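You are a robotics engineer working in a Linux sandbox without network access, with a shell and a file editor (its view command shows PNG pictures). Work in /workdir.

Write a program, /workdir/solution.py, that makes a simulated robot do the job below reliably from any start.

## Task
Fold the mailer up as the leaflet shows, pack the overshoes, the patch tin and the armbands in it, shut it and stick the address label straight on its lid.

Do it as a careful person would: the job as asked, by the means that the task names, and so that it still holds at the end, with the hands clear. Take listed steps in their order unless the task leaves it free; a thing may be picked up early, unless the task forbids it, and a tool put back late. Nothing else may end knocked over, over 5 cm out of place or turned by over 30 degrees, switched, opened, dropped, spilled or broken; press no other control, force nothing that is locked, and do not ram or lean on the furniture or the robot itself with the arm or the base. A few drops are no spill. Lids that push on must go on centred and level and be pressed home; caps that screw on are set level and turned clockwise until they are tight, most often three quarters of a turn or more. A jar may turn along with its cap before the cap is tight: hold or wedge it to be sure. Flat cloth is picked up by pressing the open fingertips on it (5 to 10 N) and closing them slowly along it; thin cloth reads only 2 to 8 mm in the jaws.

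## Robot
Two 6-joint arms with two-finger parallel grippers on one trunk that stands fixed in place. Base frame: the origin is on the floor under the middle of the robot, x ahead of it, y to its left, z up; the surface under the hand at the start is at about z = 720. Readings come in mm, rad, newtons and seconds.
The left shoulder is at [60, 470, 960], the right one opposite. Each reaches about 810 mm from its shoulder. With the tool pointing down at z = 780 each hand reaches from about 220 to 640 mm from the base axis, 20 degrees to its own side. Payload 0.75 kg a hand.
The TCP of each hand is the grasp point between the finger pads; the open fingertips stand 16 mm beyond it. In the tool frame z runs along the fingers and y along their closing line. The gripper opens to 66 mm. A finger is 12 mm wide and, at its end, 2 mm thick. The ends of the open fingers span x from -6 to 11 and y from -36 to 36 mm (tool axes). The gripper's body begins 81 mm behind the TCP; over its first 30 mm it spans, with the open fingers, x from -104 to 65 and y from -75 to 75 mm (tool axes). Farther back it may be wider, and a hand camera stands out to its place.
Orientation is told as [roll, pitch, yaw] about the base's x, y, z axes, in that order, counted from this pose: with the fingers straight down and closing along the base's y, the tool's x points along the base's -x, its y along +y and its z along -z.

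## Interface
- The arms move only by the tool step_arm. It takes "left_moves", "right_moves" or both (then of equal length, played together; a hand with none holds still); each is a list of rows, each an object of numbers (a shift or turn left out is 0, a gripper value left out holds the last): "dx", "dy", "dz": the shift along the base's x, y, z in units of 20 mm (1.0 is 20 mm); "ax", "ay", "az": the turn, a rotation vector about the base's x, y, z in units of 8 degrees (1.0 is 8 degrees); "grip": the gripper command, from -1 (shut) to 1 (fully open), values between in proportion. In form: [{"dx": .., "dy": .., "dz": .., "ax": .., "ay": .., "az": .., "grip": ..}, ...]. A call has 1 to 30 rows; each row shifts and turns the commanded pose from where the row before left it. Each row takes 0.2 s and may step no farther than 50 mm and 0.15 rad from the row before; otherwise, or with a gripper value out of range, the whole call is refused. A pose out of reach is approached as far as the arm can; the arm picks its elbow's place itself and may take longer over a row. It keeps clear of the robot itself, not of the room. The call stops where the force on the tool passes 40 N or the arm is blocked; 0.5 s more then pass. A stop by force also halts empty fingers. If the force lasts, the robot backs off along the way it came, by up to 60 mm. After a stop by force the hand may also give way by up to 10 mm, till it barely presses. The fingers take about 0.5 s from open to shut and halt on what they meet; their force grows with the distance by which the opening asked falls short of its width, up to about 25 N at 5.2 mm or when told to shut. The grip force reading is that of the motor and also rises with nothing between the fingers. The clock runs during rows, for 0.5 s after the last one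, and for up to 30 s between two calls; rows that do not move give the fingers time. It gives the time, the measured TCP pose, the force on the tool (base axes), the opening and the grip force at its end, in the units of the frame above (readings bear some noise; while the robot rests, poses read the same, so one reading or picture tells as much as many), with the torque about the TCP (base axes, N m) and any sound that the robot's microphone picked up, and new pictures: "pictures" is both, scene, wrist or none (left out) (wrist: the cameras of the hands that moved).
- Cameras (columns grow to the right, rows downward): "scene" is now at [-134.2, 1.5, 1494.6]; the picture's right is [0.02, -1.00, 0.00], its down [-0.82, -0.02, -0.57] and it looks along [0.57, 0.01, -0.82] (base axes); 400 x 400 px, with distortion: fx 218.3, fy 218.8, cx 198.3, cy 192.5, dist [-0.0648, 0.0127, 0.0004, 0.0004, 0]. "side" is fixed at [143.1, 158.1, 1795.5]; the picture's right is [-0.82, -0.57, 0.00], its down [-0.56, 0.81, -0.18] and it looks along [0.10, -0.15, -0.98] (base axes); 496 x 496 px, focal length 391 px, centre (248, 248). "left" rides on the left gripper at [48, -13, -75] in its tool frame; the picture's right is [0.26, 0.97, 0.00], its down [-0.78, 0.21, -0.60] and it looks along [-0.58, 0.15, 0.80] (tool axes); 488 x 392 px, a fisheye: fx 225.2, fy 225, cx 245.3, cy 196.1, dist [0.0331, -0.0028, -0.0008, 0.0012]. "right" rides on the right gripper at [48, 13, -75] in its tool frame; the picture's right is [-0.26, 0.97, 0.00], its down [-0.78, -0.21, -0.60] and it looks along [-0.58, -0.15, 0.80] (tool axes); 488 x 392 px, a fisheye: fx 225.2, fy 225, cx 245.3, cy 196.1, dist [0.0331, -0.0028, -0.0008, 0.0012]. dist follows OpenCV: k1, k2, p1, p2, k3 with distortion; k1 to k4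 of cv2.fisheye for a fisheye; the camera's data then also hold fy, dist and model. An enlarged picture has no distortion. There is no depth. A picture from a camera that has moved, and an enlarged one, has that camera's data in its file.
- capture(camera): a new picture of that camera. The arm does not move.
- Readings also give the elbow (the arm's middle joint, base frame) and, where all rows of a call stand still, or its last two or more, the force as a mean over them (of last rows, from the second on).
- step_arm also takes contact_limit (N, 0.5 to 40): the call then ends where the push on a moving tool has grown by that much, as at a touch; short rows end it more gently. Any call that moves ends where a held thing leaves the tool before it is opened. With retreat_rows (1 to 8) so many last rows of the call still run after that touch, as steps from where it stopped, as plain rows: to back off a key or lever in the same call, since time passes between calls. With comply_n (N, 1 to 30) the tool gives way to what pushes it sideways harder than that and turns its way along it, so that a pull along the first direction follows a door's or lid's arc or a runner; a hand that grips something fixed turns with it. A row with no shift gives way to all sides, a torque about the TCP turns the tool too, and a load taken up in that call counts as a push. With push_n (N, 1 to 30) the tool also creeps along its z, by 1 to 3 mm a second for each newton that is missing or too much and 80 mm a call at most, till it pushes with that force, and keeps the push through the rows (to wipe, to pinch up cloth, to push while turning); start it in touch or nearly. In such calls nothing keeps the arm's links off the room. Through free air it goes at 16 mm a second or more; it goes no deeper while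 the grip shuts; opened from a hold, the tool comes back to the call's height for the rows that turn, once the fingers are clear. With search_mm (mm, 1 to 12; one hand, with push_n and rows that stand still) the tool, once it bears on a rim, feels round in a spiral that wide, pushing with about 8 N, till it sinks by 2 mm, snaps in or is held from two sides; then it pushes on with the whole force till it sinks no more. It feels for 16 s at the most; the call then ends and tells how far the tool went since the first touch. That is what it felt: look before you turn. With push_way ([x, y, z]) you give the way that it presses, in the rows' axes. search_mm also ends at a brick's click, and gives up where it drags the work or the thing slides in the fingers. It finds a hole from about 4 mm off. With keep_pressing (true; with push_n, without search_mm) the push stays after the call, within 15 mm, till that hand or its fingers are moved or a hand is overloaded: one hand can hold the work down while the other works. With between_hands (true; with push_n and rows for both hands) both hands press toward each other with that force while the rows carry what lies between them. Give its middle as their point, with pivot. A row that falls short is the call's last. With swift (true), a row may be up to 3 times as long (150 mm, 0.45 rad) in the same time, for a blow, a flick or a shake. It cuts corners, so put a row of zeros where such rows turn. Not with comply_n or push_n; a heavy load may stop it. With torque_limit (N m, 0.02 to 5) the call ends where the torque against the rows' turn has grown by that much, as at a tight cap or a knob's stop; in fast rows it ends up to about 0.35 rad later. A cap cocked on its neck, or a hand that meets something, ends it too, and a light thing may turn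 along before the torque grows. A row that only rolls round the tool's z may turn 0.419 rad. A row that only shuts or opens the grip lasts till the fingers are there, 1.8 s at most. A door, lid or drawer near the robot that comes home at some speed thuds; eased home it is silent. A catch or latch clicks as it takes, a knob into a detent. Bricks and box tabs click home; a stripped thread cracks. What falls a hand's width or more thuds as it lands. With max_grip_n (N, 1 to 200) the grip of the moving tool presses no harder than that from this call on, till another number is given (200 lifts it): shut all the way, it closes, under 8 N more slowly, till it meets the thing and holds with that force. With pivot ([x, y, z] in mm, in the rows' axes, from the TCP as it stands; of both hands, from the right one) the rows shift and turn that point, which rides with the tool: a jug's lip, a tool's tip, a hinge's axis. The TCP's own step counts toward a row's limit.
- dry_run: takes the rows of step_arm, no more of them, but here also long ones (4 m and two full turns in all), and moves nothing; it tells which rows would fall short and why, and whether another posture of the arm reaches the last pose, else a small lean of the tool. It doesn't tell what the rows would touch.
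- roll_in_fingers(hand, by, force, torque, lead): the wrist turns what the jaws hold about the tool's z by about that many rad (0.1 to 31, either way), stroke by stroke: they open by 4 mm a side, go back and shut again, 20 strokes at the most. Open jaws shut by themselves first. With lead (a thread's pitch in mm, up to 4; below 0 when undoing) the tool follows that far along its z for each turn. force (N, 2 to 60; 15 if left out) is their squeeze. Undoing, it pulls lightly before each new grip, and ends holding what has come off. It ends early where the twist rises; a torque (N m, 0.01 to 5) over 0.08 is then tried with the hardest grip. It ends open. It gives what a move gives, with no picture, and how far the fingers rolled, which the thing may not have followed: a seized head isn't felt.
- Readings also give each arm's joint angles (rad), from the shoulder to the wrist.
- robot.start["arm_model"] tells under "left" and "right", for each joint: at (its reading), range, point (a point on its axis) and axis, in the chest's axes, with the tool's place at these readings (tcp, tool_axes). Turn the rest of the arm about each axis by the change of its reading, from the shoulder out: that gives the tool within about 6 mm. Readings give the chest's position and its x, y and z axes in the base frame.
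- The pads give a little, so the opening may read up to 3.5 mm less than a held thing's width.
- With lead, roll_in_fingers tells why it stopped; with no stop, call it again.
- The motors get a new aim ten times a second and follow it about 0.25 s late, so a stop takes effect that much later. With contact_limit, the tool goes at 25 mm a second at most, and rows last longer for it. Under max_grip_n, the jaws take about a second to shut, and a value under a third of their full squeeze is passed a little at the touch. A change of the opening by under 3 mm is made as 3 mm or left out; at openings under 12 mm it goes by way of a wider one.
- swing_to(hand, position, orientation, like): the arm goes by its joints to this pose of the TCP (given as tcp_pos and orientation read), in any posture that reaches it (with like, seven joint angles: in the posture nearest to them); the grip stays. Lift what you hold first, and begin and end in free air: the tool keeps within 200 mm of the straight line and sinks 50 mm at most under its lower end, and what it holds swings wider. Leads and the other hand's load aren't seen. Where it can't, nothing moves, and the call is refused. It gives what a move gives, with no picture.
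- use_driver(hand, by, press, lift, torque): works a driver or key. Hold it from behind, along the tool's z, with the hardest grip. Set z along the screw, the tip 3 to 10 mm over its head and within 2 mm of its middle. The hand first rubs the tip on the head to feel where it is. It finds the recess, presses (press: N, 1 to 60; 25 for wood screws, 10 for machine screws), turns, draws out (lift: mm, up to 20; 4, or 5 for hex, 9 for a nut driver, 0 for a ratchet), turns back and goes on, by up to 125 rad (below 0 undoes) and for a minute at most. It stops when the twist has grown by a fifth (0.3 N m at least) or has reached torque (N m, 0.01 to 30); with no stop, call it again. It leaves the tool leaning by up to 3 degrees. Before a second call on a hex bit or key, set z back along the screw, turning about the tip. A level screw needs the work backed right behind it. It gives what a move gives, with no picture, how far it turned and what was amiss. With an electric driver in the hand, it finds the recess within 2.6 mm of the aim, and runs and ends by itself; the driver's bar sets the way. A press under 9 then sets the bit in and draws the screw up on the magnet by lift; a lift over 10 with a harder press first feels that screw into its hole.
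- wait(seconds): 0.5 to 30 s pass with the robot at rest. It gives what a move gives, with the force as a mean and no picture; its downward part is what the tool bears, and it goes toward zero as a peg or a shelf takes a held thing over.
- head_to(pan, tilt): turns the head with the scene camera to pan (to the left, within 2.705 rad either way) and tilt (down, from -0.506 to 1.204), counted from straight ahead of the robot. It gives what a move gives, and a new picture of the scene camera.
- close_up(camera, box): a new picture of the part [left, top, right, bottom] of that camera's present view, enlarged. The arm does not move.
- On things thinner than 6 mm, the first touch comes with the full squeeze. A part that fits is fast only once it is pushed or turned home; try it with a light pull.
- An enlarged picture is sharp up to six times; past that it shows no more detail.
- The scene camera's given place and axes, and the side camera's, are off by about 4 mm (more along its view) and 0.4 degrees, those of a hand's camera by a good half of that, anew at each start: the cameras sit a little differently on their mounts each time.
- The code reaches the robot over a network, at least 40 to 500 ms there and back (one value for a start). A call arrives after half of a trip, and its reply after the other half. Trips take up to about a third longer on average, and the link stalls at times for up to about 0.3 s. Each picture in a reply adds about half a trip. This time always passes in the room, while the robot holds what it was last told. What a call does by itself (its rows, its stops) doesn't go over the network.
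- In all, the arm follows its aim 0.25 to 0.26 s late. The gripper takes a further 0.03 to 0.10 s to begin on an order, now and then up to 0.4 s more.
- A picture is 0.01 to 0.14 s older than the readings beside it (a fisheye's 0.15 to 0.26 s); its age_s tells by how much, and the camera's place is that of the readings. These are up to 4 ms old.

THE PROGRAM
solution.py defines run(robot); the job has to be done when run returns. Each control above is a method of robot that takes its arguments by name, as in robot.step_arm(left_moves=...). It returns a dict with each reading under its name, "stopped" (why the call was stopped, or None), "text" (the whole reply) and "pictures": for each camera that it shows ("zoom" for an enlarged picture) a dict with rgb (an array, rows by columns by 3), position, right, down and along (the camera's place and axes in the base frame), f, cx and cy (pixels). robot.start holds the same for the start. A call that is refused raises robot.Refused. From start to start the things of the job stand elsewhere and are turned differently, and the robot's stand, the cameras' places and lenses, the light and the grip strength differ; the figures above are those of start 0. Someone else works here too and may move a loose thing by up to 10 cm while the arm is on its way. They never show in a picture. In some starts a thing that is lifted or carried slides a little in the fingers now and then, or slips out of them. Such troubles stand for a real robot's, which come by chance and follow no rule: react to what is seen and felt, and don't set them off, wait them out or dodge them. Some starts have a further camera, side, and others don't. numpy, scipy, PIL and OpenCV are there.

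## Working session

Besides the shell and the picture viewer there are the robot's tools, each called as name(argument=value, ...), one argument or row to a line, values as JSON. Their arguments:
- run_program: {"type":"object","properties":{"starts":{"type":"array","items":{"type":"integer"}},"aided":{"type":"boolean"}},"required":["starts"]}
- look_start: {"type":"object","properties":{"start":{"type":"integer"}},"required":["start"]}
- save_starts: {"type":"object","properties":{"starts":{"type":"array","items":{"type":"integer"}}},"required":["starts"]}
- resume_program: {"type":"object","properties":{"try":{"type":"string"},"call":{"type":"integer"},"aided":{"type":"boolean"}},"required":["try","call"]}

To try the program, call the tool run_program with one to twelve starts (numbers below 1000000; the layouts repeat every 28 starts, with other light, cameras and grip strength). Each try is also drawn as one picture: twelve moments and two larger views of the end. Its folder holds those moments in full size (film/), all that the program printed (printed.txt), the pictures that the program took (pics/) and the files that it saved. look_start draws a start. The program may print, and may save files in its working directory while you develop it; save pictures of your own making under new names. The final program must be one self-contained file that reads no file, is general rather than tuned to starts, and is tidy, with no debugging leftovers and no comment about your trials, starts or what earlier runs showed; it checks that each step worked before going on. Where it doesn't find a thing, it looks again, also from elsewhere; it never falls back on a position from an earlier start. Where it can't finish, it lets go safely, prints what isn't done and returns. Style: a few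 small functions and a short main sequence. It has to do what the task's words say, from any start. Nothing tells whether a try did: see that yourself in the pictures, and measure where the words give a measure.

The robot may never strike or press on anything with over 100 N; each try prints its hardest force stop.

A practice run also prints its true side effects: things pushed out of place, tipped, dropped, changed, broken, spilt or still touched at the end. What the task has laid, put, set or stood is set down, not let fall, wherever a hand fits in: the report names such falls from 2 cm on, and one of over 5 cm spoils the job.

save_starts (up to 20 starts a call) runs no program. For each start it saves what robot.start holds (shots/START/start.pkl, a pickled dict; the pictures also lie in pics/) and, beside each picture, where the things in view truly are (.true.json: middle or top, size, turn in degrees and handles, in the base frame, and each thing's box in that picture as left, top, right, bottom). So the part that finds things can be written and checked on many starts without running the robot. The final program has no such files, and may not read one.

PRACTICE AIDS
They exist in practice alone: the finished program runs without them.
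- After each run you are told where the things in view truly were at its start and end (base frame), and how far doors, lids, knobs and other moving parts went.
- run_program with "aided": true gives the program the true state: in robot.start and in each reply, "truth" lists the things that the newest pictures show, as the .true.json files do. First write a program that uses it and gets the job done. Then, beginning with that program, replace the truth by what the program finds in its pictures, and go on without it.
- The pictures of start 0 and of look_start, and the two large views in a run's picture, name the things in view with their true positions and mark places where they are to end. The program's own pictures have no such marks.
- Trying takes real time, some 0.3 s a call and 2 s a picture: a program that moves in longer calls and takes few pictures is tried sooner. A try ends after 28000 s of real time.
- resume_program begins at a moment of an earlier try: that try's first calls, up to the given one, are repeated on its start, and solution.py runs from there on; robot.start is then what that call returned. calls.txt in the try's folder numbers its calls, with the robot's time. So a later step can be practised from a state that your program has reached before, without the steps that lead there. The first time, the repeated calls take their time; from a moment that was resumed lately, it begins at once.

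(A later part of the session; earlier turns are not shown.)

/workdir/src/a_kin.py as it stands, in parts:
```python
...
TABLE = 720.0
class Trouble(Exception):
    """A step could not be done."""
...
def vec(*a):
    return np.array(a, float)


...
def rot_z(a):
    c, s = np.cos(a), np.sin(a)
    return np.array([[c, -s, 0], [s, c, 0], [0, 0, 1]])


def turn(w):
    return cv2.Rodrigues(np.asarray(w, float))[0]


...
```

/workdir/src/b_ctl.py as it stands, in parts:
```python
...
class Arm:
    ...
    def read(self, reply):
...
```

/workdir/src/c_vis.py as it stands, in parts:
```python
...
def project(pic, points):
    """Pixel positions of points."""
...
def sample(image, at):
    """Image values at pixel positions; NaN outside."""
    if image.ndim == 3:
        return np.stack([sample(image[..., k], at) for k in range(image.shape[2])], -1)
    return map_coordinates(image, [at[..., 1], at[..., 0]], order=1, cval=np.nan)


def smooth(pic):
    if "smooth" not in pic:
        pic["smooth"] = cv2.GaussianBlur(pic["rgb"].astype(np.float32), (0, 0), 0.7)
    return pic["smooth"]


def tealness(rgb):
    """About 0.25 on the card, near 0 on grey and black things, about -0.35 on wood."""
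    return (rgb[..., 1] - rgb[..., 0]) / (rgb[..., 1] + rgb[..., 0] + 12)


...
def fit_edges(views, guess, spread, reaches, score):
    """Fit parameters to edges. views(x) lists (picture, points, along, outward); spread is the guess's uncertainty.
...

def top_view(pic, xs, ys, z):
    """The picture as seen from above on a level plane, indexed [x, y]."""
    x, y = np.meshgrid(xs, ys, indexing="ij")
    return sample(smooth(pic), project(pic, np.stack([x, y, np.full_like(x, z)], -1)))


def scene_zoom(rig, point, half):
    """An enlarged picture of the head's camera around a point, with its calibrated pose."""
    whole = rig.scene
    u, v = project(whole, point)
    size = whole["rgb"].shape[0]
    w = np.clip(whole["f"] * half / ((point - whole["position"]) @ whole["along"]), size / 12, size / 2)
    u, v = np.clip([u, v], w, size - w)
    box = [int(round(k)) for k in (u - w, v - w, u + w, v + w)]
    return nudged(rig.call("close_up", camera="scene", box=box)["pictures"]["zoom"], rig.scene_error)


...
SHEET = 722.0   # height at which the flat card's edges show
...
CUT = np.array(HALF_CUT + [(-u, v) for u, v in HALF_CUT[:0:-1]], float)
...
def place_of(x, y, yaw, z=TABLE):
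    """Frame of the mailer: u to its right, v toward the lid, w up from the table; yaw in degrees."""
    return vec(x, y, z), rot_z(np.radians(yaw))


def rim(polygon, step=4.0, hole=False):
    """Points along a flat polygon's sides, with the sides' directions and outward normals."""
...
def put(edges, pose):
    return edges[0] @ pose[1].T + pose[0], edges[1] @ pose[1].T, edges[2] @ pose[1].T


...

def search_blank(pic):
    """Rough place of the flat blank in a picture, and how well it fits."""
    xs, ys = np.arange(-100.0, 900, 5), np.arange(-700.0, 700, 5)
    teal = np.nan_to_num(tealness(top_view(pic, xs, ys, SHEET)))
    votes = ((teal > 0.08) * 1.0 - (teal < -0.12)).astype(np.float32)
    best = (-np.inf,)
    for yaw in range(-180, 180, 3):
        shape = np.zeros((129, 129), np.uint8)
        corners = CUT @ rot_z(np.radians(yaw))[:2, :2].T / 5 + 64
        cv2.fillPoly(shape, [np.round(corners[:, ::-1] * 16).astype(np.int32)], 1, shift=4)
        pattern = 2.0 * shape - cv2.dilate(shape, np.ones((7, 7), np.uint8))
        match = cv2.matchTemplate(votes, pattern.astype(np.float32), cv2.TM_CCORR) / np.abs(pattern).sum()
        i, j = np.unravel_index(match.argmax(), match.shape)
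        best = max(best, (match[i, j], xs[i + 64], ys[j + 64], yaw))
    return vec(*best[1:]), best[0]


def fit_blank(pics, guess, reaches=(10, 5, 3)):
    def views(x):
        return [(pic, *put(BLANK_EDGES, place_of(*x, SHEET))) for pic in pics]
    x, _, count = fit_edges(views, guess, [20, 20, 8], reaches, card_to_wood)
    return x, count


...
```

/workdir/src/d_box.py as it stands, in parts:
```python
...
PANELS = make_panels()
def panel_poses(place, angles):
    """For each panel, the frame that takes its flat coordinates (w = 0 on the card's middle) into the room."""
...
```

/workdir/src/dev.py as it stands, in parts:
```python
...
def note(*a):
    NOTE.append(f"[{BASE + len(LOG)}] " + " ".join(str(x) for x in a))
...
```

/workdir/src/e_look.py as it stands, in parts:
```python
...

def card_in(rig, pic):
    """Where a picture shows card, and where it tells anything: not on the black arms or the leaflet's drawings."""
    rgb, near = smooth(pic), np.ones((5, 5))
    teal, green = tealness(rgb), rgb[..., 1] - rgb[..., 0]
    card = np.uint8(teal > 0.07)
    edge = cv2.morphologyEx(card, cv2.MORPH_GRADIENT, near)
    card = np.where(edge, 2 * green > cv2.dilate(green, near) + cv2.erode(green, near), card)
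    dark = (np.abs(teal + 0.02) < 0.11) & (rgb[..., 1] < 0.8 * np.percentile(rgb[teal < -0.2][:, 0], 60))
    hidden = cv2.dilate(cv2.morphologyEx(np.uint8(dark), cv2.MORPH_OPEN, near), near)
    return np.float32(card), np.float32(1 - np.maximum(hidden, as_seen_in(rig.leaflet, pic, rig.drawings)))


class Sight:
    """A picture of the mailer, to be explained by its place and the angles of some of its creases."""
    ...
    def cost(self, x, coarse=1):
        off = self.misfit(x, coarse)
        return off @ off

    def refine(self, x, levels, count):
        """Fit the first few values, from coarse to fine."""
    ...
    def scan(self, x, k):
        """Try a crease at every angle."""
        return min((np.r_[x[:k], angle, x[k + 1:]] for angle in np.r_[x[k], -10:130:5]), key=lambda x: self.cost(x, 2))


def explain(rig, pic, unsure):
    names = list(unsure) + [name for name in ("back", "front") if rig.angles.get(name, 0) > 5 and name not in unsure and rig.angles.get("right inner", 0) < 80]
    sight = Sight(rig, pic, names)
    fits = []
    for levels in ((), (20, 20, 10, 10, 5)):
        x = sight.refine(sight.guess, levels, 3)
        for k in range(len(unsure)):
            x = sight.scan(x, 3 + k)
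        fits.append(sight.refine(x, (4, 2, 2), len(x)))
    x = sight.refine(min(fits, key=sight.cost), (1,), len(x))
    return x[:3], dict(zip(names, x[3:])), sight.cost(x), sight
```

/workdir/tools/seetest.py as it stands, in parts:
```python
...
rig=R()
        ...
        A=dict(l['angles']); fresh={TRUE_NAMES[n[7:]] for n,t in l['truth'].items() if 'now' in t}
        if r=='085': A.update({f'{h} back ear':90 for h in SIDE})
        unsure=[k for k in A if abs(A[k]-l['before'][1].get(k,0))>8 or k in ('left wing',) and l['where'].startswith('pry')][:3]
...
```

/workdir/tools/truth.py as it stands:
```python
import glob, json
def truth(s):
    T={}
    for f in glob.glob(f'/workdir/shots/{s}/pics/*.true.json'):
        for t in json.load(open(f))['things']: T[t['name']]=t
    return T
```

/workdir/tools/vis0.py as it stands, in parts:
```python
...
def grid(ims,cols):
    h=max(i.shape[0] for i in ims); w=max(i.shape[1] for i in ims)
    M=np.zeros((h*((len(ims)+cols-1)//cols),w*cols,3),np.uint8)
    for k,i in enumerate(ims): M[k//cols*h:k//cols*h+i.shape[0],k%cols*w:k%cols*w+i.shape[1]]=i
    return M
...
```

```bash
cd /workdir && python3 - <<'EOF'
p='src/e_look.py'; s=open(p).read()
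s=s.replace('''    return np.float32(card), np.float32(1 - np.maximum''','''    if is_tray(rig):
        at, B = place_of(*rig.blank)
        goods = vec((-66, -33, 30), (66, -33, 30), (66, 52, 30), (-66, 52, 30)) @ B.T + at
        cv2.fillPoly(hidden, [np.int32(project(pic, goods))], 1)
    return np.float32(card), np.float32(1 - np.maximum''')
s=s.replace('''def card_in(''','''def is_tray(rig):
    return rig.angles.get("right inner", 0) > 80


def card_in(''')
a=s.index('    names = list(unsure)'); b=s.index('    sight = Sight')
s=s[:a]+'''    loose = ("lid", "flap") if is_tray(rig) else [name for name in ("back", "front") if rig.angles.get(name, 0) > 5]
    names = list(unsure) + [name for name in loose if name not in unsure]
'''+s[b:]
s=s.replace("for levels in ((), (20, 20, 10, 10, 5)):","for levels in ((), (8, 5), (20, 20, 10, 10, 5)):")
open(p,'w').write(s)
EOF
sed -i "s/if r=='085': A.update({f'{h} back ear':90 for h in SIDE})/if r=='085': A.update({f'{h} back ear':90 for h in SIDE}); A.update({k:88 for k in ('left wing','right wing') if A.get(k,0)>100})/" tools/seetest.py
python3 tools/seetest.py 085 081 | cut -c1-130
```

```text
085 pack:1190      [ 2.2  0.1 -0. ] 20 lid 0>0 flap 0>0 0.3s
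085 pack:1190      [ 2.1  0.1 -0.1] 67 lid 0>6 flap 0>-3 0.3s
085 pack:1190      [ 2.   0.  -0.1] 41 lid 0>3 flap 0>-1 0.3s
085                [ 1.2  0.  -0.1] 32 lid 0>-2 flap 0>3 0.3s
085 close_mailer:1 [ 2.2 -1.2 -1.4] 15 lid 0>-2 flap 0>2 0.3s
085 crease_flap:12 [ 2.4 -0.3 -0.2] 45 left wing~ -12>-4 lid 1>2 flap 80>79 0.4s
085 fold_wing:1258 [ 0.5 -0.1  0.1] 31 lid -1>-2 flap 80>79 0.3s
085 close_mailer:1 [ 0.2  0.  -0.7] 48 left wing 87>126 lid -1>8 flap 80>76 0.4s
085 fold_wing:1258 [-0.6  0.7 -0.7] 68 lid -1>2 flap 80>77 0.3s
085 close_mailer:1 [ 1.4  0.1 -0. ] 64 right wing 89>89 lid~ -1>8 flap~ 80>75 0.4s
085 shut_lid:1292< [ 2.5 -0.1  0. ] 24 lid~ 91>122 flap~ 88>66 0.4s
081                [ 1.3  0.4 -0.7] 32 lid~ -0>4 flap~ 0>-0 0.2s
081                [ 2.9  0.2 -0.3] 71 lid 0>-3 flap 0>1 0.3s
081 pack:1189      [ 0.8  0.1 -0.2] 48 lid 0>5 flap 0>-1 0.3s
081 pack:1189      [ 1.3 -0.  -0.1] 36 lid 0>0 flap 0>1 0.3s
081 pack:1189      [ 2.2 -0.  -0. ] 80 lid 0>9 flap 0>-4 0.2s
081                [ 0.7  0.  -0.2] 58 lid 0>5 flap 0>-2 0.2s
081 close_mailer:1 [ 0.2  0.3 -0.1] 11 lid 0>6 flap 0>-2 0.3s
081 crease_flap:12 [0.3 0.2 0.1] 72 left wing~ -15>-4 lid 1>11 flap 78>73 0.4s
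081 fold_wing:1257 [ 2.3  0.6 -0.7] 66 left wing~ 149>153 lid -1>8 flap 78>74 0.4s
081 close_mailer:1 [1.2 0.5 0. ] 27 left wing 87>80 lid -1>-0 flap 78>77 0.4s
081 fold_wing:1257 [ 0.6 -0.2 -0.8] 49 right wing~ 152>187 lid -1>-5 flap 78>78 0.4s
081 close_mailer:1 [ 0.9 -0.  -0.1] 31 right wing 89>88 lid~ -1>9 flap~ 78>72 0.4s
081 shut_lid:1294< [-0.9  0.1 -0.6] 52 lid~ 89>79 flap~ 91>80 0.5s
```

View /tmp/m.png

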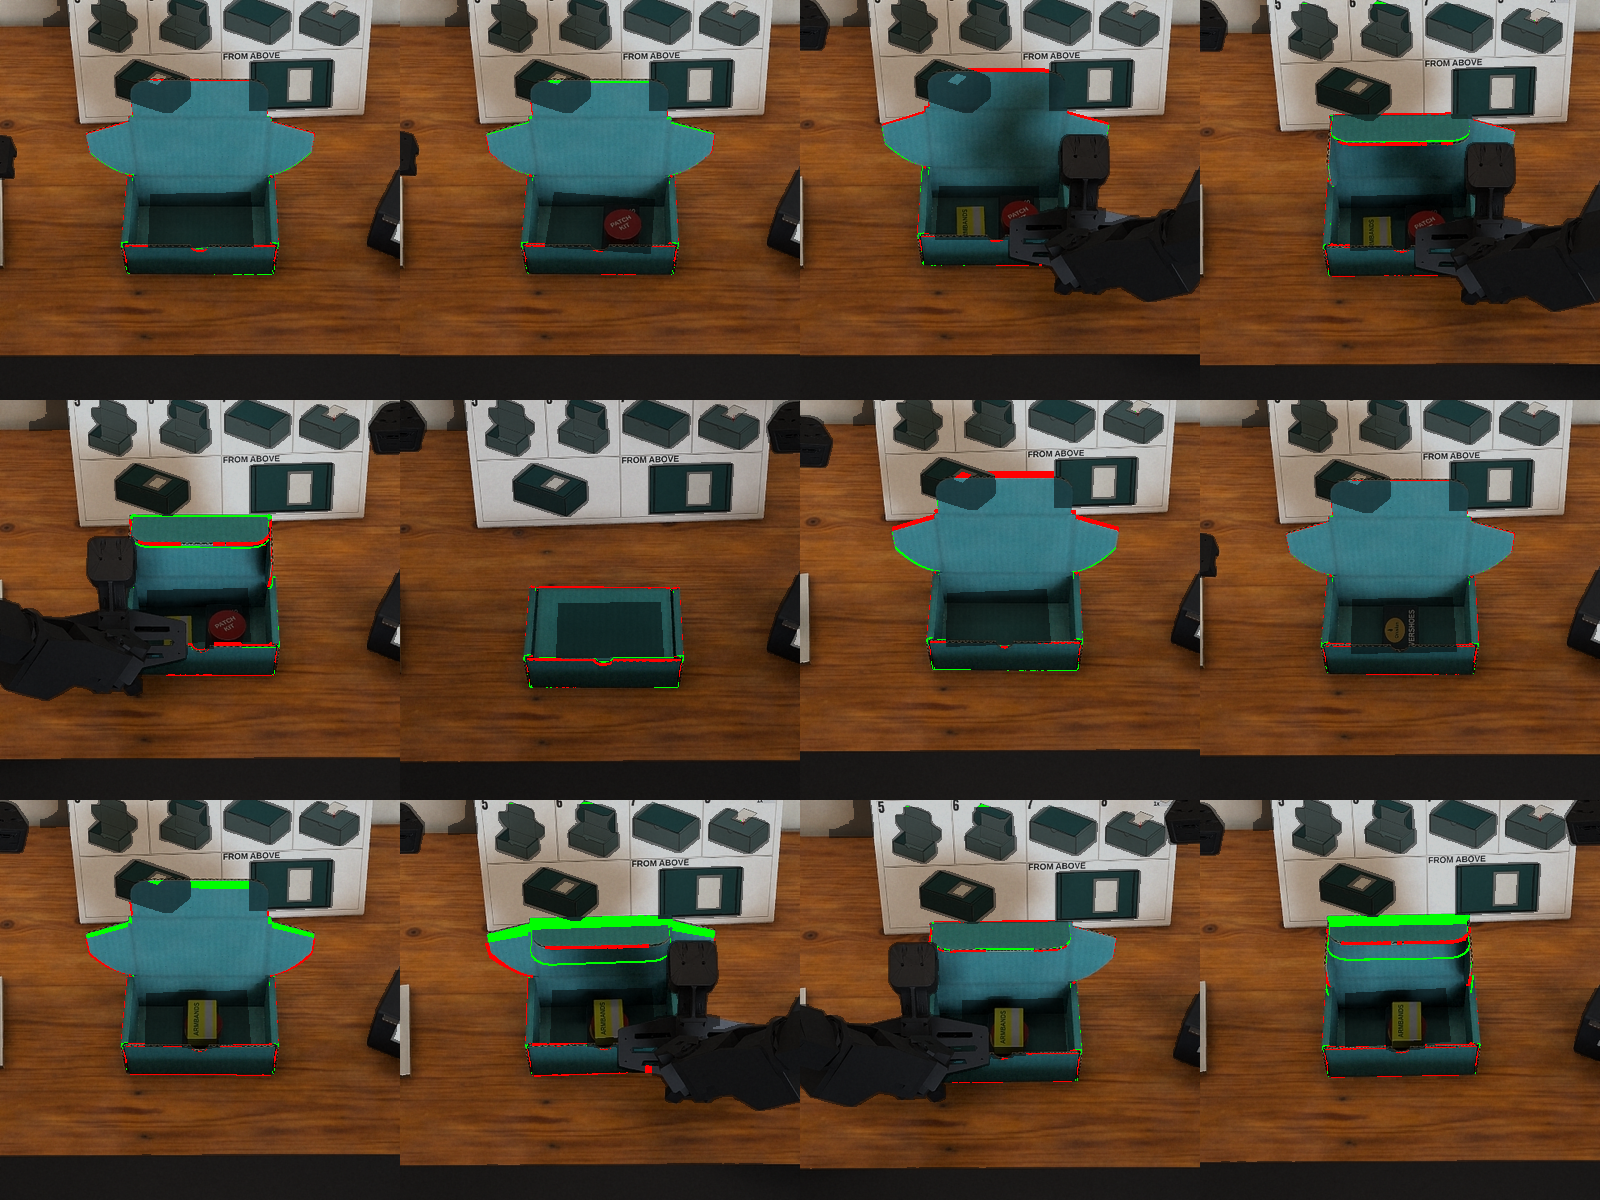

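```bash
cd /workdir && python3 - <<'EOF'
p='src/c_vis.py'; s=open(p).read()
a=s.index('def top_view('); b=s.index('def scene_zoom')
s=s[:a]+'''def grid(middle, half, cell, z):
    """Points of a level square or oblong, indexed [x, y]."""
    x, y = np.meshgrid(*(m + np.arange(-h, h + 1, cell) for m, h in zip(middle, np.broadcast_to(half, 2))), indexing="ij")
    return np.stack([x, y, np.full_like(x, z)], -1).astype(float)


def colours(pic, points):
    return sample(smooth(pic), project(pic, points))


def oblong(length, width):
    return vec((1, 1), (1, -1), (-1, -1), (-1, 1)) * [length / 2, width / 2]


def search(points, votes, outline, yaws, ring=12):
    """Place an outline on a grid so that it holds the votes for it and has those against round it; also tells how well (up to 1)."""
    cell, best = points[1, 0, 0] - points[0, 0, 0], (-np.inf,)
    half = int((np.linalg.norm(outline, axis=1).max() + ring) / cell) + 1
    votes = np.pad(np.nan_to_num(votes).astype(np.float32), half)
    for yaw in yaws:
        shape = np.zeros((2 * half + 1,) * 2, np.uint8)
        corners = outline @ rot_z(np.radians(yaw))[:2, :2].T / cell + half
        cv2.fillPoly(shape, [np.round(corners[:, ::-1] * 16).astype(np.int32)], 1, shift=4)
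        around = cv2.distanceTransform(1 - shape, cv2.DIST_L2, 3) <= ring / cell
        pattern = np.float32(2.0 * shape - around) / around.sum()
        match = cv2.GaussianBlur(cv2.matchTemplate(votes, pattern, cv2.TM_CCORR), (0, 0), 1)
        best = max(best, (match.max(), *points[np.unravel_index(match.argmax(), match.shape)][:2], yaw))
    return vec(*best[1:]), best[0]


'''+s[b:]
a=s.index('def search_blank('); b=s.index('def fit_blank')
s=s[:a]+'''def search_blank(pic):
    """Rough place of the flat blank in a picture, and how well it fits."""
    points = grid((400, 0), (300, 450), 5, SHEET)
    teal = tealness(colours(pic, points))
    return search(points, (teal > 0.08) * 1.0 - (teal < -0.12), CUT, range(-180, 180, 3))


'''+s[b:]
open(p,'w').write(s)

p='src/e_look.py'; s=open(p).read()
a=s.index('def explain(')
s=s[:a]+'''def explain(rig, pic, unsure):
    """Fit the mailer to a picture, searching all angles of the creases named; gives the share that stays unexplained."""
    loose = ("lid", "flap") if is_tray(rig) else [name for name in ("back", "front") if rig.angles.get(name, 0) > 5]
    names = list(unsure) + [name for name in loose if name not in unsure]
    sight, fits = Sight(rig, pic, names), []
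    for levels in ((), (8, 5), (20, 20, 10, 10, 5)):
        x = sight.refine(sight.guess, levels, 3)
        for k in range(len(unsure)):
            x = sight.scan(x, 3 + k)
        fits.append(sight.refine(x, (4, 2, 2), len(x)))
    x = sight.refine(min(fits, key=sight.cost), (1,), len(x))
    rig.blank = x[:3]
    rig.angles.update(zip(names, x[3:]))
    return sight.cost(x)


def look(rig, *unsure):
    """See where the mailer stands and how far the creases named are bent; tells whether it has moved."""
    first = rig.blank
    for margin in (45, 130, 45):
        corners = np.vstack([np.array(PANELS[name][3]) @ R[:, :2].T + p for name, (p, R) in
                             panel_poses(place_of(*rig.blank), rig.angles).items()])
        middle, before = (corners.min(0) + corners.max(0)) / 2, rig.blank
        pic = scene_zoom(rig, middle, np.abs(corners - middle).max() + margin)
        left_over = explain(rig, pic, unsure)
        looked(rig, pic, before, unsure, left_over)
        if left_over < 250 and np.abs(rig.blank - before).max() < 30:
            break
    return np.abs(rig.blank - first).max() > 4


# ---------------------------------------------------------------- the other things

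FEEDER_TOP = TABLE + 75
LABEL = oblong(60, 80)


def wood_level(pic):
    rgb = smooth(pic)
    return np.percentile(rgb[tealness(rgb) < -0.2][:, 0], 60)


def is_pale(rgb, wood):
    return (rgb[..., 2] > 0.6 * wood) & (np.abs(tealness(rgb) + 0.03) < 0.11)


def light_to_dark(deep, inner, outer, far):
    return (inner[..., 2] - outer[..., 2]) / 20 * (np.abs(tealness(deep) + 0.03) < 0.11)


def fit_label(pic, pose, spread):
    """The label's pose, fitted to its edges in a picture, and the count of edge points that agree."""
    def moved(x):
        return pose[0] + pose[1] @ x[:3], pose[1] @ turn(np.radians(x[3:]))

    x, _, count = fit_edges(lambda x: [(pic, *put(rim(LABEL), moved(x)))], np.zeros(6), spread, (16, 8, 4, 3), light_to_dark)
    return moved(x), count


def heading(R):
    return np.degrees(np.arctan2(R[1, 1], R[0, 1])) - 90


def find_label(rig):
    """Place of the label on its feeder; both are noted as obstacles."""
    pic = scene_zoom(rig, vec(420, -330, FEEDER_TOP), 330)
    points = grid((420, -330), (220, 300), 3, FEEDER_TOP)
    place, match = search(points, 2.0 * is_pale(colours(pic, points), wood_level(pic)) - 1, LABEL, range(-150, -29, 4))
    pose = place_of(*place, FEEDER_TOP)
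    (at, B), count = fit_label(scene_zoom(rig, pose[0], 80), pose, [5, 5, 0.1, 0.1, 0.1, 5])
    note('label', place, round(match, 2), at, round(heading(B), 1), count)
    if match < 0.4 or count < 35:
        raise Trouble("the label is not on its feeder")
    rig.obstacles.update(label=(*at[:2], heading(B), 60, 80), feeder=(*(at + 43 * B[:, 1])[:2], heading(B), 120, 118))
    return vec(*at[:2], heading(B))


def find_board(rig):
    pic = scene_zoom(rig, vec(420, 400, TABLE), 340)
    points = grid((420, 400), (260, 300), 5, TABLE + 9)
    rgb = colours(pic, points)
    place, match = search(points, 1.0 * is_pale(rgb, wood_level(pic)) - (tealness(rgb) < -0.17), oblong(150, 270), range(0, 180, 4))
    note('board', place, round(match, 2))
    rig.obstacles["board"] = (*place, 150, 270)


def find_leaflet(rig):
    """Note the leaflet as an obstacle, and its drawings as no part of the mailer."""
    pic = rig.leaflet = scene_zoom(rig, vec(680, 30, TABLE + 80), 380)
    points = grid((660, 30), (170, 420), 5, TABLE)
    rgb = colours(pic, points)
    votes = 1.0 * is_pale(rgb, wood_level(pic)) - 3 * (tealness(rgb) < -0.17)
    (x, y, yaw), match = search(points, votes - np.gradient(votes, axis=0) * 0, oblong(30, 410), range(-24, 25, 2))
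    note('leaflet', x, y, yaw, round(match, 2))
EOF
ls shots/0/pics; python3 - <<'EOF'
import sys; sys.path.insert(0,'/workdir/tools')
from truth import truth
for s in range(28):
    T=truth(s); l=T.get('mailer leaflet'); print(s,l and (l['centre'],l['yaw'],l['size'],l['tilt']),end=' | ')
EOF
```

```text
000_left.json
000_left.png
000_left.true.json
000_right.json
000_right.png
000_right.true.json
000_scene.json
000_scene.png
000_scene.true.json
000_side.json
000_side.png
000_side.true.json
0 None | 1 None | 2 None | 3 None | 4 None | 5 None | 6 None | 7 None | 8 None | 9 None | 10 None | 11 None | 12 None | 13 None | 14 None | 15 None | 16 None | 17 None | 18 None | 19 None | 20 None | 21 None | 22 None | 23 None | 24 None | 25 None | 26 None | 27 None |   File "<stdin>", line 47
    s=s[:a]+'''def explain(rig, pic, unsure):
            ^
SyntaxError: unterminated triple-quoted string literal (detected at line 140)
```

```bash
cd /workdir && ls && wc -l src/*.py && cat src/a_kin.py src/b_ctl.py
```

```text
old_e_fold_A.py
old_e_fold_B.py
old_e_fold_C.py
old_f_sides.py
old_f_sides2.py
pics
runs
shots
solution.py
src
start0
tools
   96 src/a_kin.py
  226 src/b_ctl.py
  285 src/c_vis.py
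  206 src/d_box.py
  191 src/dev.py
  106 src/e_look.py
   10 src/exp.py
  205 src/f_fold.py
  125 src/g_sides.py
   55 src/h_pack.py
  110 src/i_lid.py
   51 src/j_label.py
 1666 total
import cv2
import numpy as np
from scipy.ndimage import map_coordinates
from scipy.optimize import least_squares
from scipy.spatial.transform import Rotation

# ---------------------------------------------------------------- kinematics

SIDE = {"right": 1, "left": -1}
DOWN = np.diag([-1.0, 1.0, -1.0])                       # tool axes with the fingers straight down
FLANGE = np.array([[0, 0, 1], [0, 1, 0], [-1, 0, 0.0]])  # tool axes in the last link's axes
TIP = np.array([3.8, 0.0, 16.0])                        # middle of the fingers' ends, from the TCP
HAND = 199.7                                            # wrist to TCP
LIMITS = np.array([[-3.0, -1.75, 0.7, -2.93, 0.2, -2.93], [3.0, 1.18, 3.05, 2.93, 2.14, 2.93]])
FRICTION = np.radians([0.18, 1.08, 0.56, 0.25, 0.25, 0.2])  # how far each joint trails its command
STIFFNESS = 1000.0 * np.array([130, 280, 440, 120, 150, 30])   # of the joints, N mm per rad
TABLE = 720.0


class Trouble(Exception):
    """A step could not be done."""


class Slipped(Trouble):
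    """A move ended because something left the fingers."""


def vec(*a):
    return np.array(a, float)


def unit(v):
    return v / (np.linalg.norm(v, axis=-1, keepdims=True) + 1e-12)


def rot_x(a):
    c, s = np.cos(a), np.sin(a)
    return np.array([[1, 0, 0], [0, c, -s], [0, s, c]])


def rot_y(a):
    c, s = np.cos(a), np.sin(a)
    return np.array([[c, 0, s], [0, 1, 0], [-s, 0, c]])


def rot_z(a):
    c, s = np.cos(a), np.sin(a)
    return np.array([[c, -s, 0], [s, c, 0], [0, 0, 1]])


def turn(w):
    return cv2.Rodrigues(np.asarray(w, float))[0]


def turn_of(R):
    return Rotation.from_matrix(R).as_rotvec()


def tool(toward=0.0, lean=0.0, yaw=None):
    """Tool axes: fingers down, turned by yaw, then leant so that they point toward an azimuth (degrees)."""
    a = np.radians(toward)
    return turn(np.radians(lean) * vec(np.sin(a), -np.cos(a), 0)) @ rot_z(a if yaw is None else np.radians(yaw)) @ DOWN


def chain(hand, q):
    """TCP, tool axes, and the points and axes of the joints."""
    s = SIDE[hand]
    shoulder = vec(60, -470 * s, 960)
    waist = rot_z(s * q[0])
    elbow = shoulder + waist @ rot_y(q[1]) @ vec(60, 0, 300)
    fore = waist @ rot_y(q[1] + q[2] - np.pi / 2)
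    wrist = elbow + 300 * fore[:, 0]
    rolled = fore @ rot_x(s * q[3])
    last = rolled @ rot_y(q[4]) @ rot_x(s * q[5])
    points = np.array([shoulder, shoulder, elbow, wrist, wrist, wrist])
    axes = np.array([s * waist[:, 2], waist[:, 1], waist[:, 1], s * fore[:, 0], rolled[:, 1], s * last[:, 0]])
    return wrist + HAND * last[:, 0], last @ FLANGE, points, axes


def joints_for(hand, tcp, R, near=None):
    """Joint angles for a TCP pose, with the wrist as in 'near' or else bent forward; None if the arm is too short."""
    s = SIDE[hand]
    last = R @ FLANGE.T
    w = tcp - HAND * last[:, 0] - vec(60, -470 * s, 960)
    a, r, upper, bend = np.arctan2(w[1], w[0]), np.hypot(w[0], w[1]), np.hypot(60, 300), np.arctan2(60, 300)
    d = np.hypot(r, w[2])
    if d > upper + 299:
        return None
    q2 = np.pi / 2 - np.arctan2(w[2], r) - np.arccos((upper**2 + d * d - 300**2) / (2 * upper * d)) - bend
    q3 = np.pi - np.arccos((upper**2 + 300**2 - d * d) / (2 * upper * 300)) + bend
    M = (rot_z(a) @ rot_y(q2 + q3 - np.pi / 2)).T @ last
    both = [vec(s * a, q2, q3, s * np.arctan2(g * M[1, 0], -g * M[2, 0]), g * np.arccos(np.clip(M[0, 0], -1, 1)),
                s * np.arctan2(g * M[0, 1], g * M[0, 2])) for g in (1, -1)]
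    return both[0] if near is None else min(both, key=lambda q: np.abs(q - near)[3:].sum())


# ---------------------------------------------------------------- moving the arms

class Arm:
    """One arm: where its fingertips truly are, and what to command so that they get to a goal."""

    def __init__(self, hand, reply):
        self.hand = hand
        self.set_errors(np.zeros(18))
        self.opening = 66.0
        self.q = np.delete(reply[hand + "_joint angles"], 2)
        self.command = (reply[hand + "_tcp_pos"] + vec(0, 0, 4), DOWN)
        self.drift = np.zeros(6)        # what the joints' commands are off by, learned in free motion
        self.bent = np.zeros(6)         # what they are ahead by in order to exert a force
        self.read(reply)
        self.aim = self.q
        self.goal = self.pose()
        self.sure = True                # whether the commanded pose is known exactly

    def read(self, reply):
        tcp = np.array(reply[self.hand + "_tcp_pos"])
        R = Rotation.from_euler("xyz", reply[self.hand + "_orientation"]).as_matrix() @ DOWN
        told = np.delete(reply[self.hand + "_joint angles"], 2)
        fine = joints_for(self.hand, tcp, R, told)
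        self.q = told if fine is None or np.abs(fine - told).max() > 0.02 else fine
        self.gap = reply[self.hand + "_opening"]
        self.force = np.array(reply[self.hand + "_force"])

    def set_errors(self, errors):
        """Joint offsets, shift and turn of the arm's foot, shift and turn of its camera (mm, degrees)."""
        self.offsets, self.mount = np.radians(errors[:6]), errors[12:]
        self.foot_turn = turn(np.radians(errors[9:12]))
        foot = vec(60, -470 * SIDE[self.hand], 960)
        self.foot_shift = errors[6:9] + foot - self.foot_turn @ foot

    def pose(self, q=None):
        """True place of the fingertips and true tool axes."""
        tcp, R = chain(self.hand, (self.q if q is None else q) + self.offsets)[:2]
        return self.foot_turn @ (tcp + R @ TIP) + self.foot_shift, self.foot_turn @ R

    def solve(self, p, R, near=None):
        """Joint readings that put the fingertips here, leant a little where the joints ask for it; None if out of reach."""
        back = self.foot_turn.T
        q = joints_for(self.hand, back @ (p - R @ TIP - self.foot_shift), back @ R)
        if q is not None:
            q = q - self.offsets
            if np.all((q > LIMITS[0]) & (q < LIMITS[1])) and (near is None or np.abs(q - near).max() < 1.5):
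                return q
        if near is None:
            out = unit((p - vec(60, -470 * SIDE[self.hand], 0)) * [1, 1, 0])
            near = q if q is not None else self.solve(p - 40 * out, R)

        def misfit(q):
            at, axes = self.pose(q)
            return np.r_[at - p, 10 * turn_of(axes @ R.T), 0.3 * (q - near)]

        if near is not None:
            fit = least_squares(misfit, np.clip(near, LIMITS[0] + 1e-3, LIMITS[1] - 1e-3), bounds=LIMITS, x_scale=0.1, max_nfev=25)
            if np.linalg.norm(fit.fun[:3]) < 1 and np.linalg.norm(fit.fun[3:6]) < 5:
                return fit.x

    def joints(self, pose, near=None):
        q = self.solve(*pose[:2], near)
        if q is None:
            raise Trouble(f"the {self.hand} hand cannot reach {pose[0].round()}")
        return q

    def slack(self):
        """By how much each joint's command leads the joint."""
        told = joints_for(self.hand, *self.command, self.q)
        return np.zeros(6) if told is None else told - self.q - self.drift - self.bent

    def commands(self, path):
        """Command poses for a path of joint angles and fingertip forces: each joint is led by its friction and its load."""
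        lead, before, out = np.clip(self.slack(), -FRICTION, FRICTION), self.q + self.bent, []
        for q, force in path:
            tcp, _, points, axes = chain(self.hand, q)
            give = np.cross(axes, tcp - points) / STIFFNESS[:, None]
            self.bent = give @ force
            bias = 5 * (give[:, :2] @ force[:2]) * [1, 0, 1, 1, 1, 1] + [0, force[2] < -1, 0, 0, 0, 0]
            lead = np.clip(lead + 12 * (q + self.bent - before) + bias, -FRICTION, FRICTION)
            before = q + self.bent
            out.append(chain(self.hand, before + lead + self.drift)[:2])
        self.lead, self.aim = lead, path[-1][0]
        return out

    def learn(self):
        """After a free motion: put what is left of the error down to the commands."""
        slack = self.slack()
        sliding = np.abs(self.lead) > 0.99 * FRICTION
        extra = np.where(sliding, slack - self.lead, slack - np.clip(slack, -FRICTION, FRICTION))
        self.drift += 0.8 * np.clip(extra, -0.03, 0.03)


def load(pose):
    """The force that a pose is to be held with; a pose is a place, tool axes and perhaps a force."""
    return pose[2] if len(pose) > 2 else np.zeros(3)


def between(a, b, t):
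    return a[0] + t * (b[0] - a[0]), turn(t * turn_of(b[1] @ a[1].T)) @ a[1], load(a) + t * (load(b) - load(a))


def apart(a, b):
    return np.linalg.norm(np.r_[b[0] - a[0], 1.3 * (load(b) - load(a))]), np.linalg.norm(turn_of(b[1] @ a[1].T))


class Rig:
    """The robot, moved by true fingertip poses."""

    def __init__(self, robot):
        self.robot = robot
        self.arms = {hand: Arm(hand, robot.start) for hand in SIDE}
        self.clicks = 0

    def call(self, name, **args):
        reply = getattr(self.robot, name)(**args)
        self.clicks += sum(line.count("click") for line in reply["text"].splitlines() if line.startswith("heard"))
        if "left_tcp_pos" in reply:
            for arm in self.arms.values():
                arm.read(reply)
        return reply

    def play(self, paths, jaws={}):
        """Send joint paths of equal length, one row for each point; jaws gives openings to reach on the way."""
        poses = {hand: self.arms[hand].commands(path) for hand, path in paths.items()}
        rows = {hand: [] for hand in paths}
        at = {hand: self.arms[hand].command for hand in paths}
        count = len(next(iter(poses.values())))
        for k in range(count):
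            for hand, mm in jaws.items():
                self.arms[hand].opening += (mm - self.arms[hand].opening) / (count - k)
            gaps = [apart(at[hand], poses[hand][k]) for hand in paths]
            parts = int(max(max(d / 48, a / 0.145) for d, a in gaps)) + 1
            for hand in paths:
                shift, spin = poses[hand][k][0] - at[hand][0], turn_of(poses[hand][k][1] @ at[hand][1].T)
                values = np.r_[shift / 20 / parts, np.degrees(spin) / 8 / parts, self.arms[hand].opening / 33 - 1]
                rows[hand] += [dict(zip(("dx", "dy", "dz", "ax", "ay", "az", "grip"), values.tolist()))] * parts
                at[hand] = poses[hand][k]
        for k in range(0, len(next(iter(rows.values()))), 30):
            reply = self.call("step_arm", **{hand + "_moves": r[k:k + 30] for hand, r in rows.items()})
            if reply["stopped"] or "out of reach" in reply["text"]:
                for hand in SIDE if reply["stopped"] else paths:
                    arm = self.arms[hand]
                    arm.command, arm.goal, arm.aim = chain(hand, arm.q)[:2], arm.pose(), arm.q
                    arm.drift, arm.bent, arm.sure = np.zeros(6), np.zeros(6), False
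                why = str(reply["stopped"] or "out of reach")
                raise (Slipped if "left the tool" in why else Trouble)("the arm was stopped: " + why)
        for hand in paths:
            self.arms[hand].command = at[hand]
        return reply

    def move(self, step=20.0, free=True, jaws={}, **ways):
        """Move hands along straight lines through fingertip poses; each hand gets equally many."""
        ways = {hand: [self.arms[hand].goal] + (w if isinstance(w, list) else [w]) for hand, w in ways.items()}
        paths = {hand: [] for hand in ways}
        for k in range(1, len(next(iter(ways.values())))):
            gaps = [apart(w[k - 1], w[k]) for w in ways.values()]
            n = int(max(max(d / step, a / min(0.13, step / 100)) for d, a in gaps)) + 1
            t = 0.0
            while t < 0.9999:
                now = {hand: paths[hand][-1][0] if paths[hand] else self.arms[hand].aim for hand in ways}
                for part in (1 / n, 0.5 / n, 0.25 / n):
                    later = min(1.0, t + part)
                    then = {hand: self.arms[hand].joints(between(w[k - 1], w[k], later), now[hand]) for hand, w in ways.items()}
                    if max(np.abs(then[hand] - now[hand]).max() for hand in ways) < 0.2:
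                        break
                t = later
                for hand, w in ways.items():
                    paths[hand].append((then[hand], between(w[k - 1], w[k], t)[2]))
        reply = self.play(paths, jaws)
        for hand, w in ways.items():
            self.arms[hand].goal = w[-1]
            if free is True or (free and hand in free):
                self.arms[hand].learn()
        return reply

    def work(self, step=8.0, jaws={}, **ways):
        """Move hands that are in touch with card, which may come and go between their fingers."""
        ends = {hand: arm.goal for hand, arm in self.arms.items()}
        ends.update({hand: w[-1] if isinstance(w, list) else w for hand, w in ways.items()})
        for _ in range(4):
            try:
                return self.move(step, False, jaws, **ways)
            except Slipped:
                ways = ends

    def pin_command(self, hand):
        """A stop leaves the commanded pose known only roughly; give it anew."""
        arm = self.arms[hand]
        if not arm.sure:
            tcp, R = chain(hand, arm.q)[:2]
            self.call("swing_to", hand=hand, position=(tcp + [0, 0, 4]).tolist(),
                      orientation=Rotation.from_matrix(R @ DOWN).as_euler("xyz").tolist(), like=np.insert(arm.q, 2, 0).tolist())
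            arm.command, arm.drift, arm.sure = (tcp + [0, 0, 4], R), np.zeros(6), True

    def swing(self, **goals):
        """Move hands through free air by their joints, with the wrist in its usual posture."""
        for hand in goals:
            self.pin_command(hand)
        ends = {hand: self.arms[hand].joints(goal) for hand, goal in goals.items()}
        n = int(max(np.max(np.abs(q - self.arms[hand].q) / [0.07, 0.07, 0.08, 0.13, 0.13, 0.13])
                    for hand, q in ends.items())) + 1
        self.play({hand: [(q, np.zeros(3)) for q in np.linspace(self.arms[hand].q, end, n + 1)[1:]] for hand, end in ends.items()})
        for hand, goal in goals.items():
            self.arms[hand].goal = goal
            self.arms[hand].learn()

    def miss(self, hand):
        return self.arms[hand].pose()[0] - self.arms[hand].goal[0]

    def settle(self, *hands, within=1.0, tries=4):
        """Correct free hands until they are at their goals."""
        for _ in range(tries):
            off = [hand for hand in hands if np.linalg.norm(self.miss(hand)) > within]
            if not off:
                return
            self.move(**{hand: self.arms[hand].goal for hand in off})

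    def grip(self, force=200, **openings):
        """Set the jaws' opening in mm and their greatest force, with the arms at rest."""
        for hand, mm in openings.items():
            self.arms[hand].opening = float(np.clip(mm, 0, 66))
        return self.call("step_arm", **{hand + "_moves": [{"grip": self.arms[hand].opening / 33 - 1}] * 2
                                        for hand in openings}, max_grip_n=force)
```

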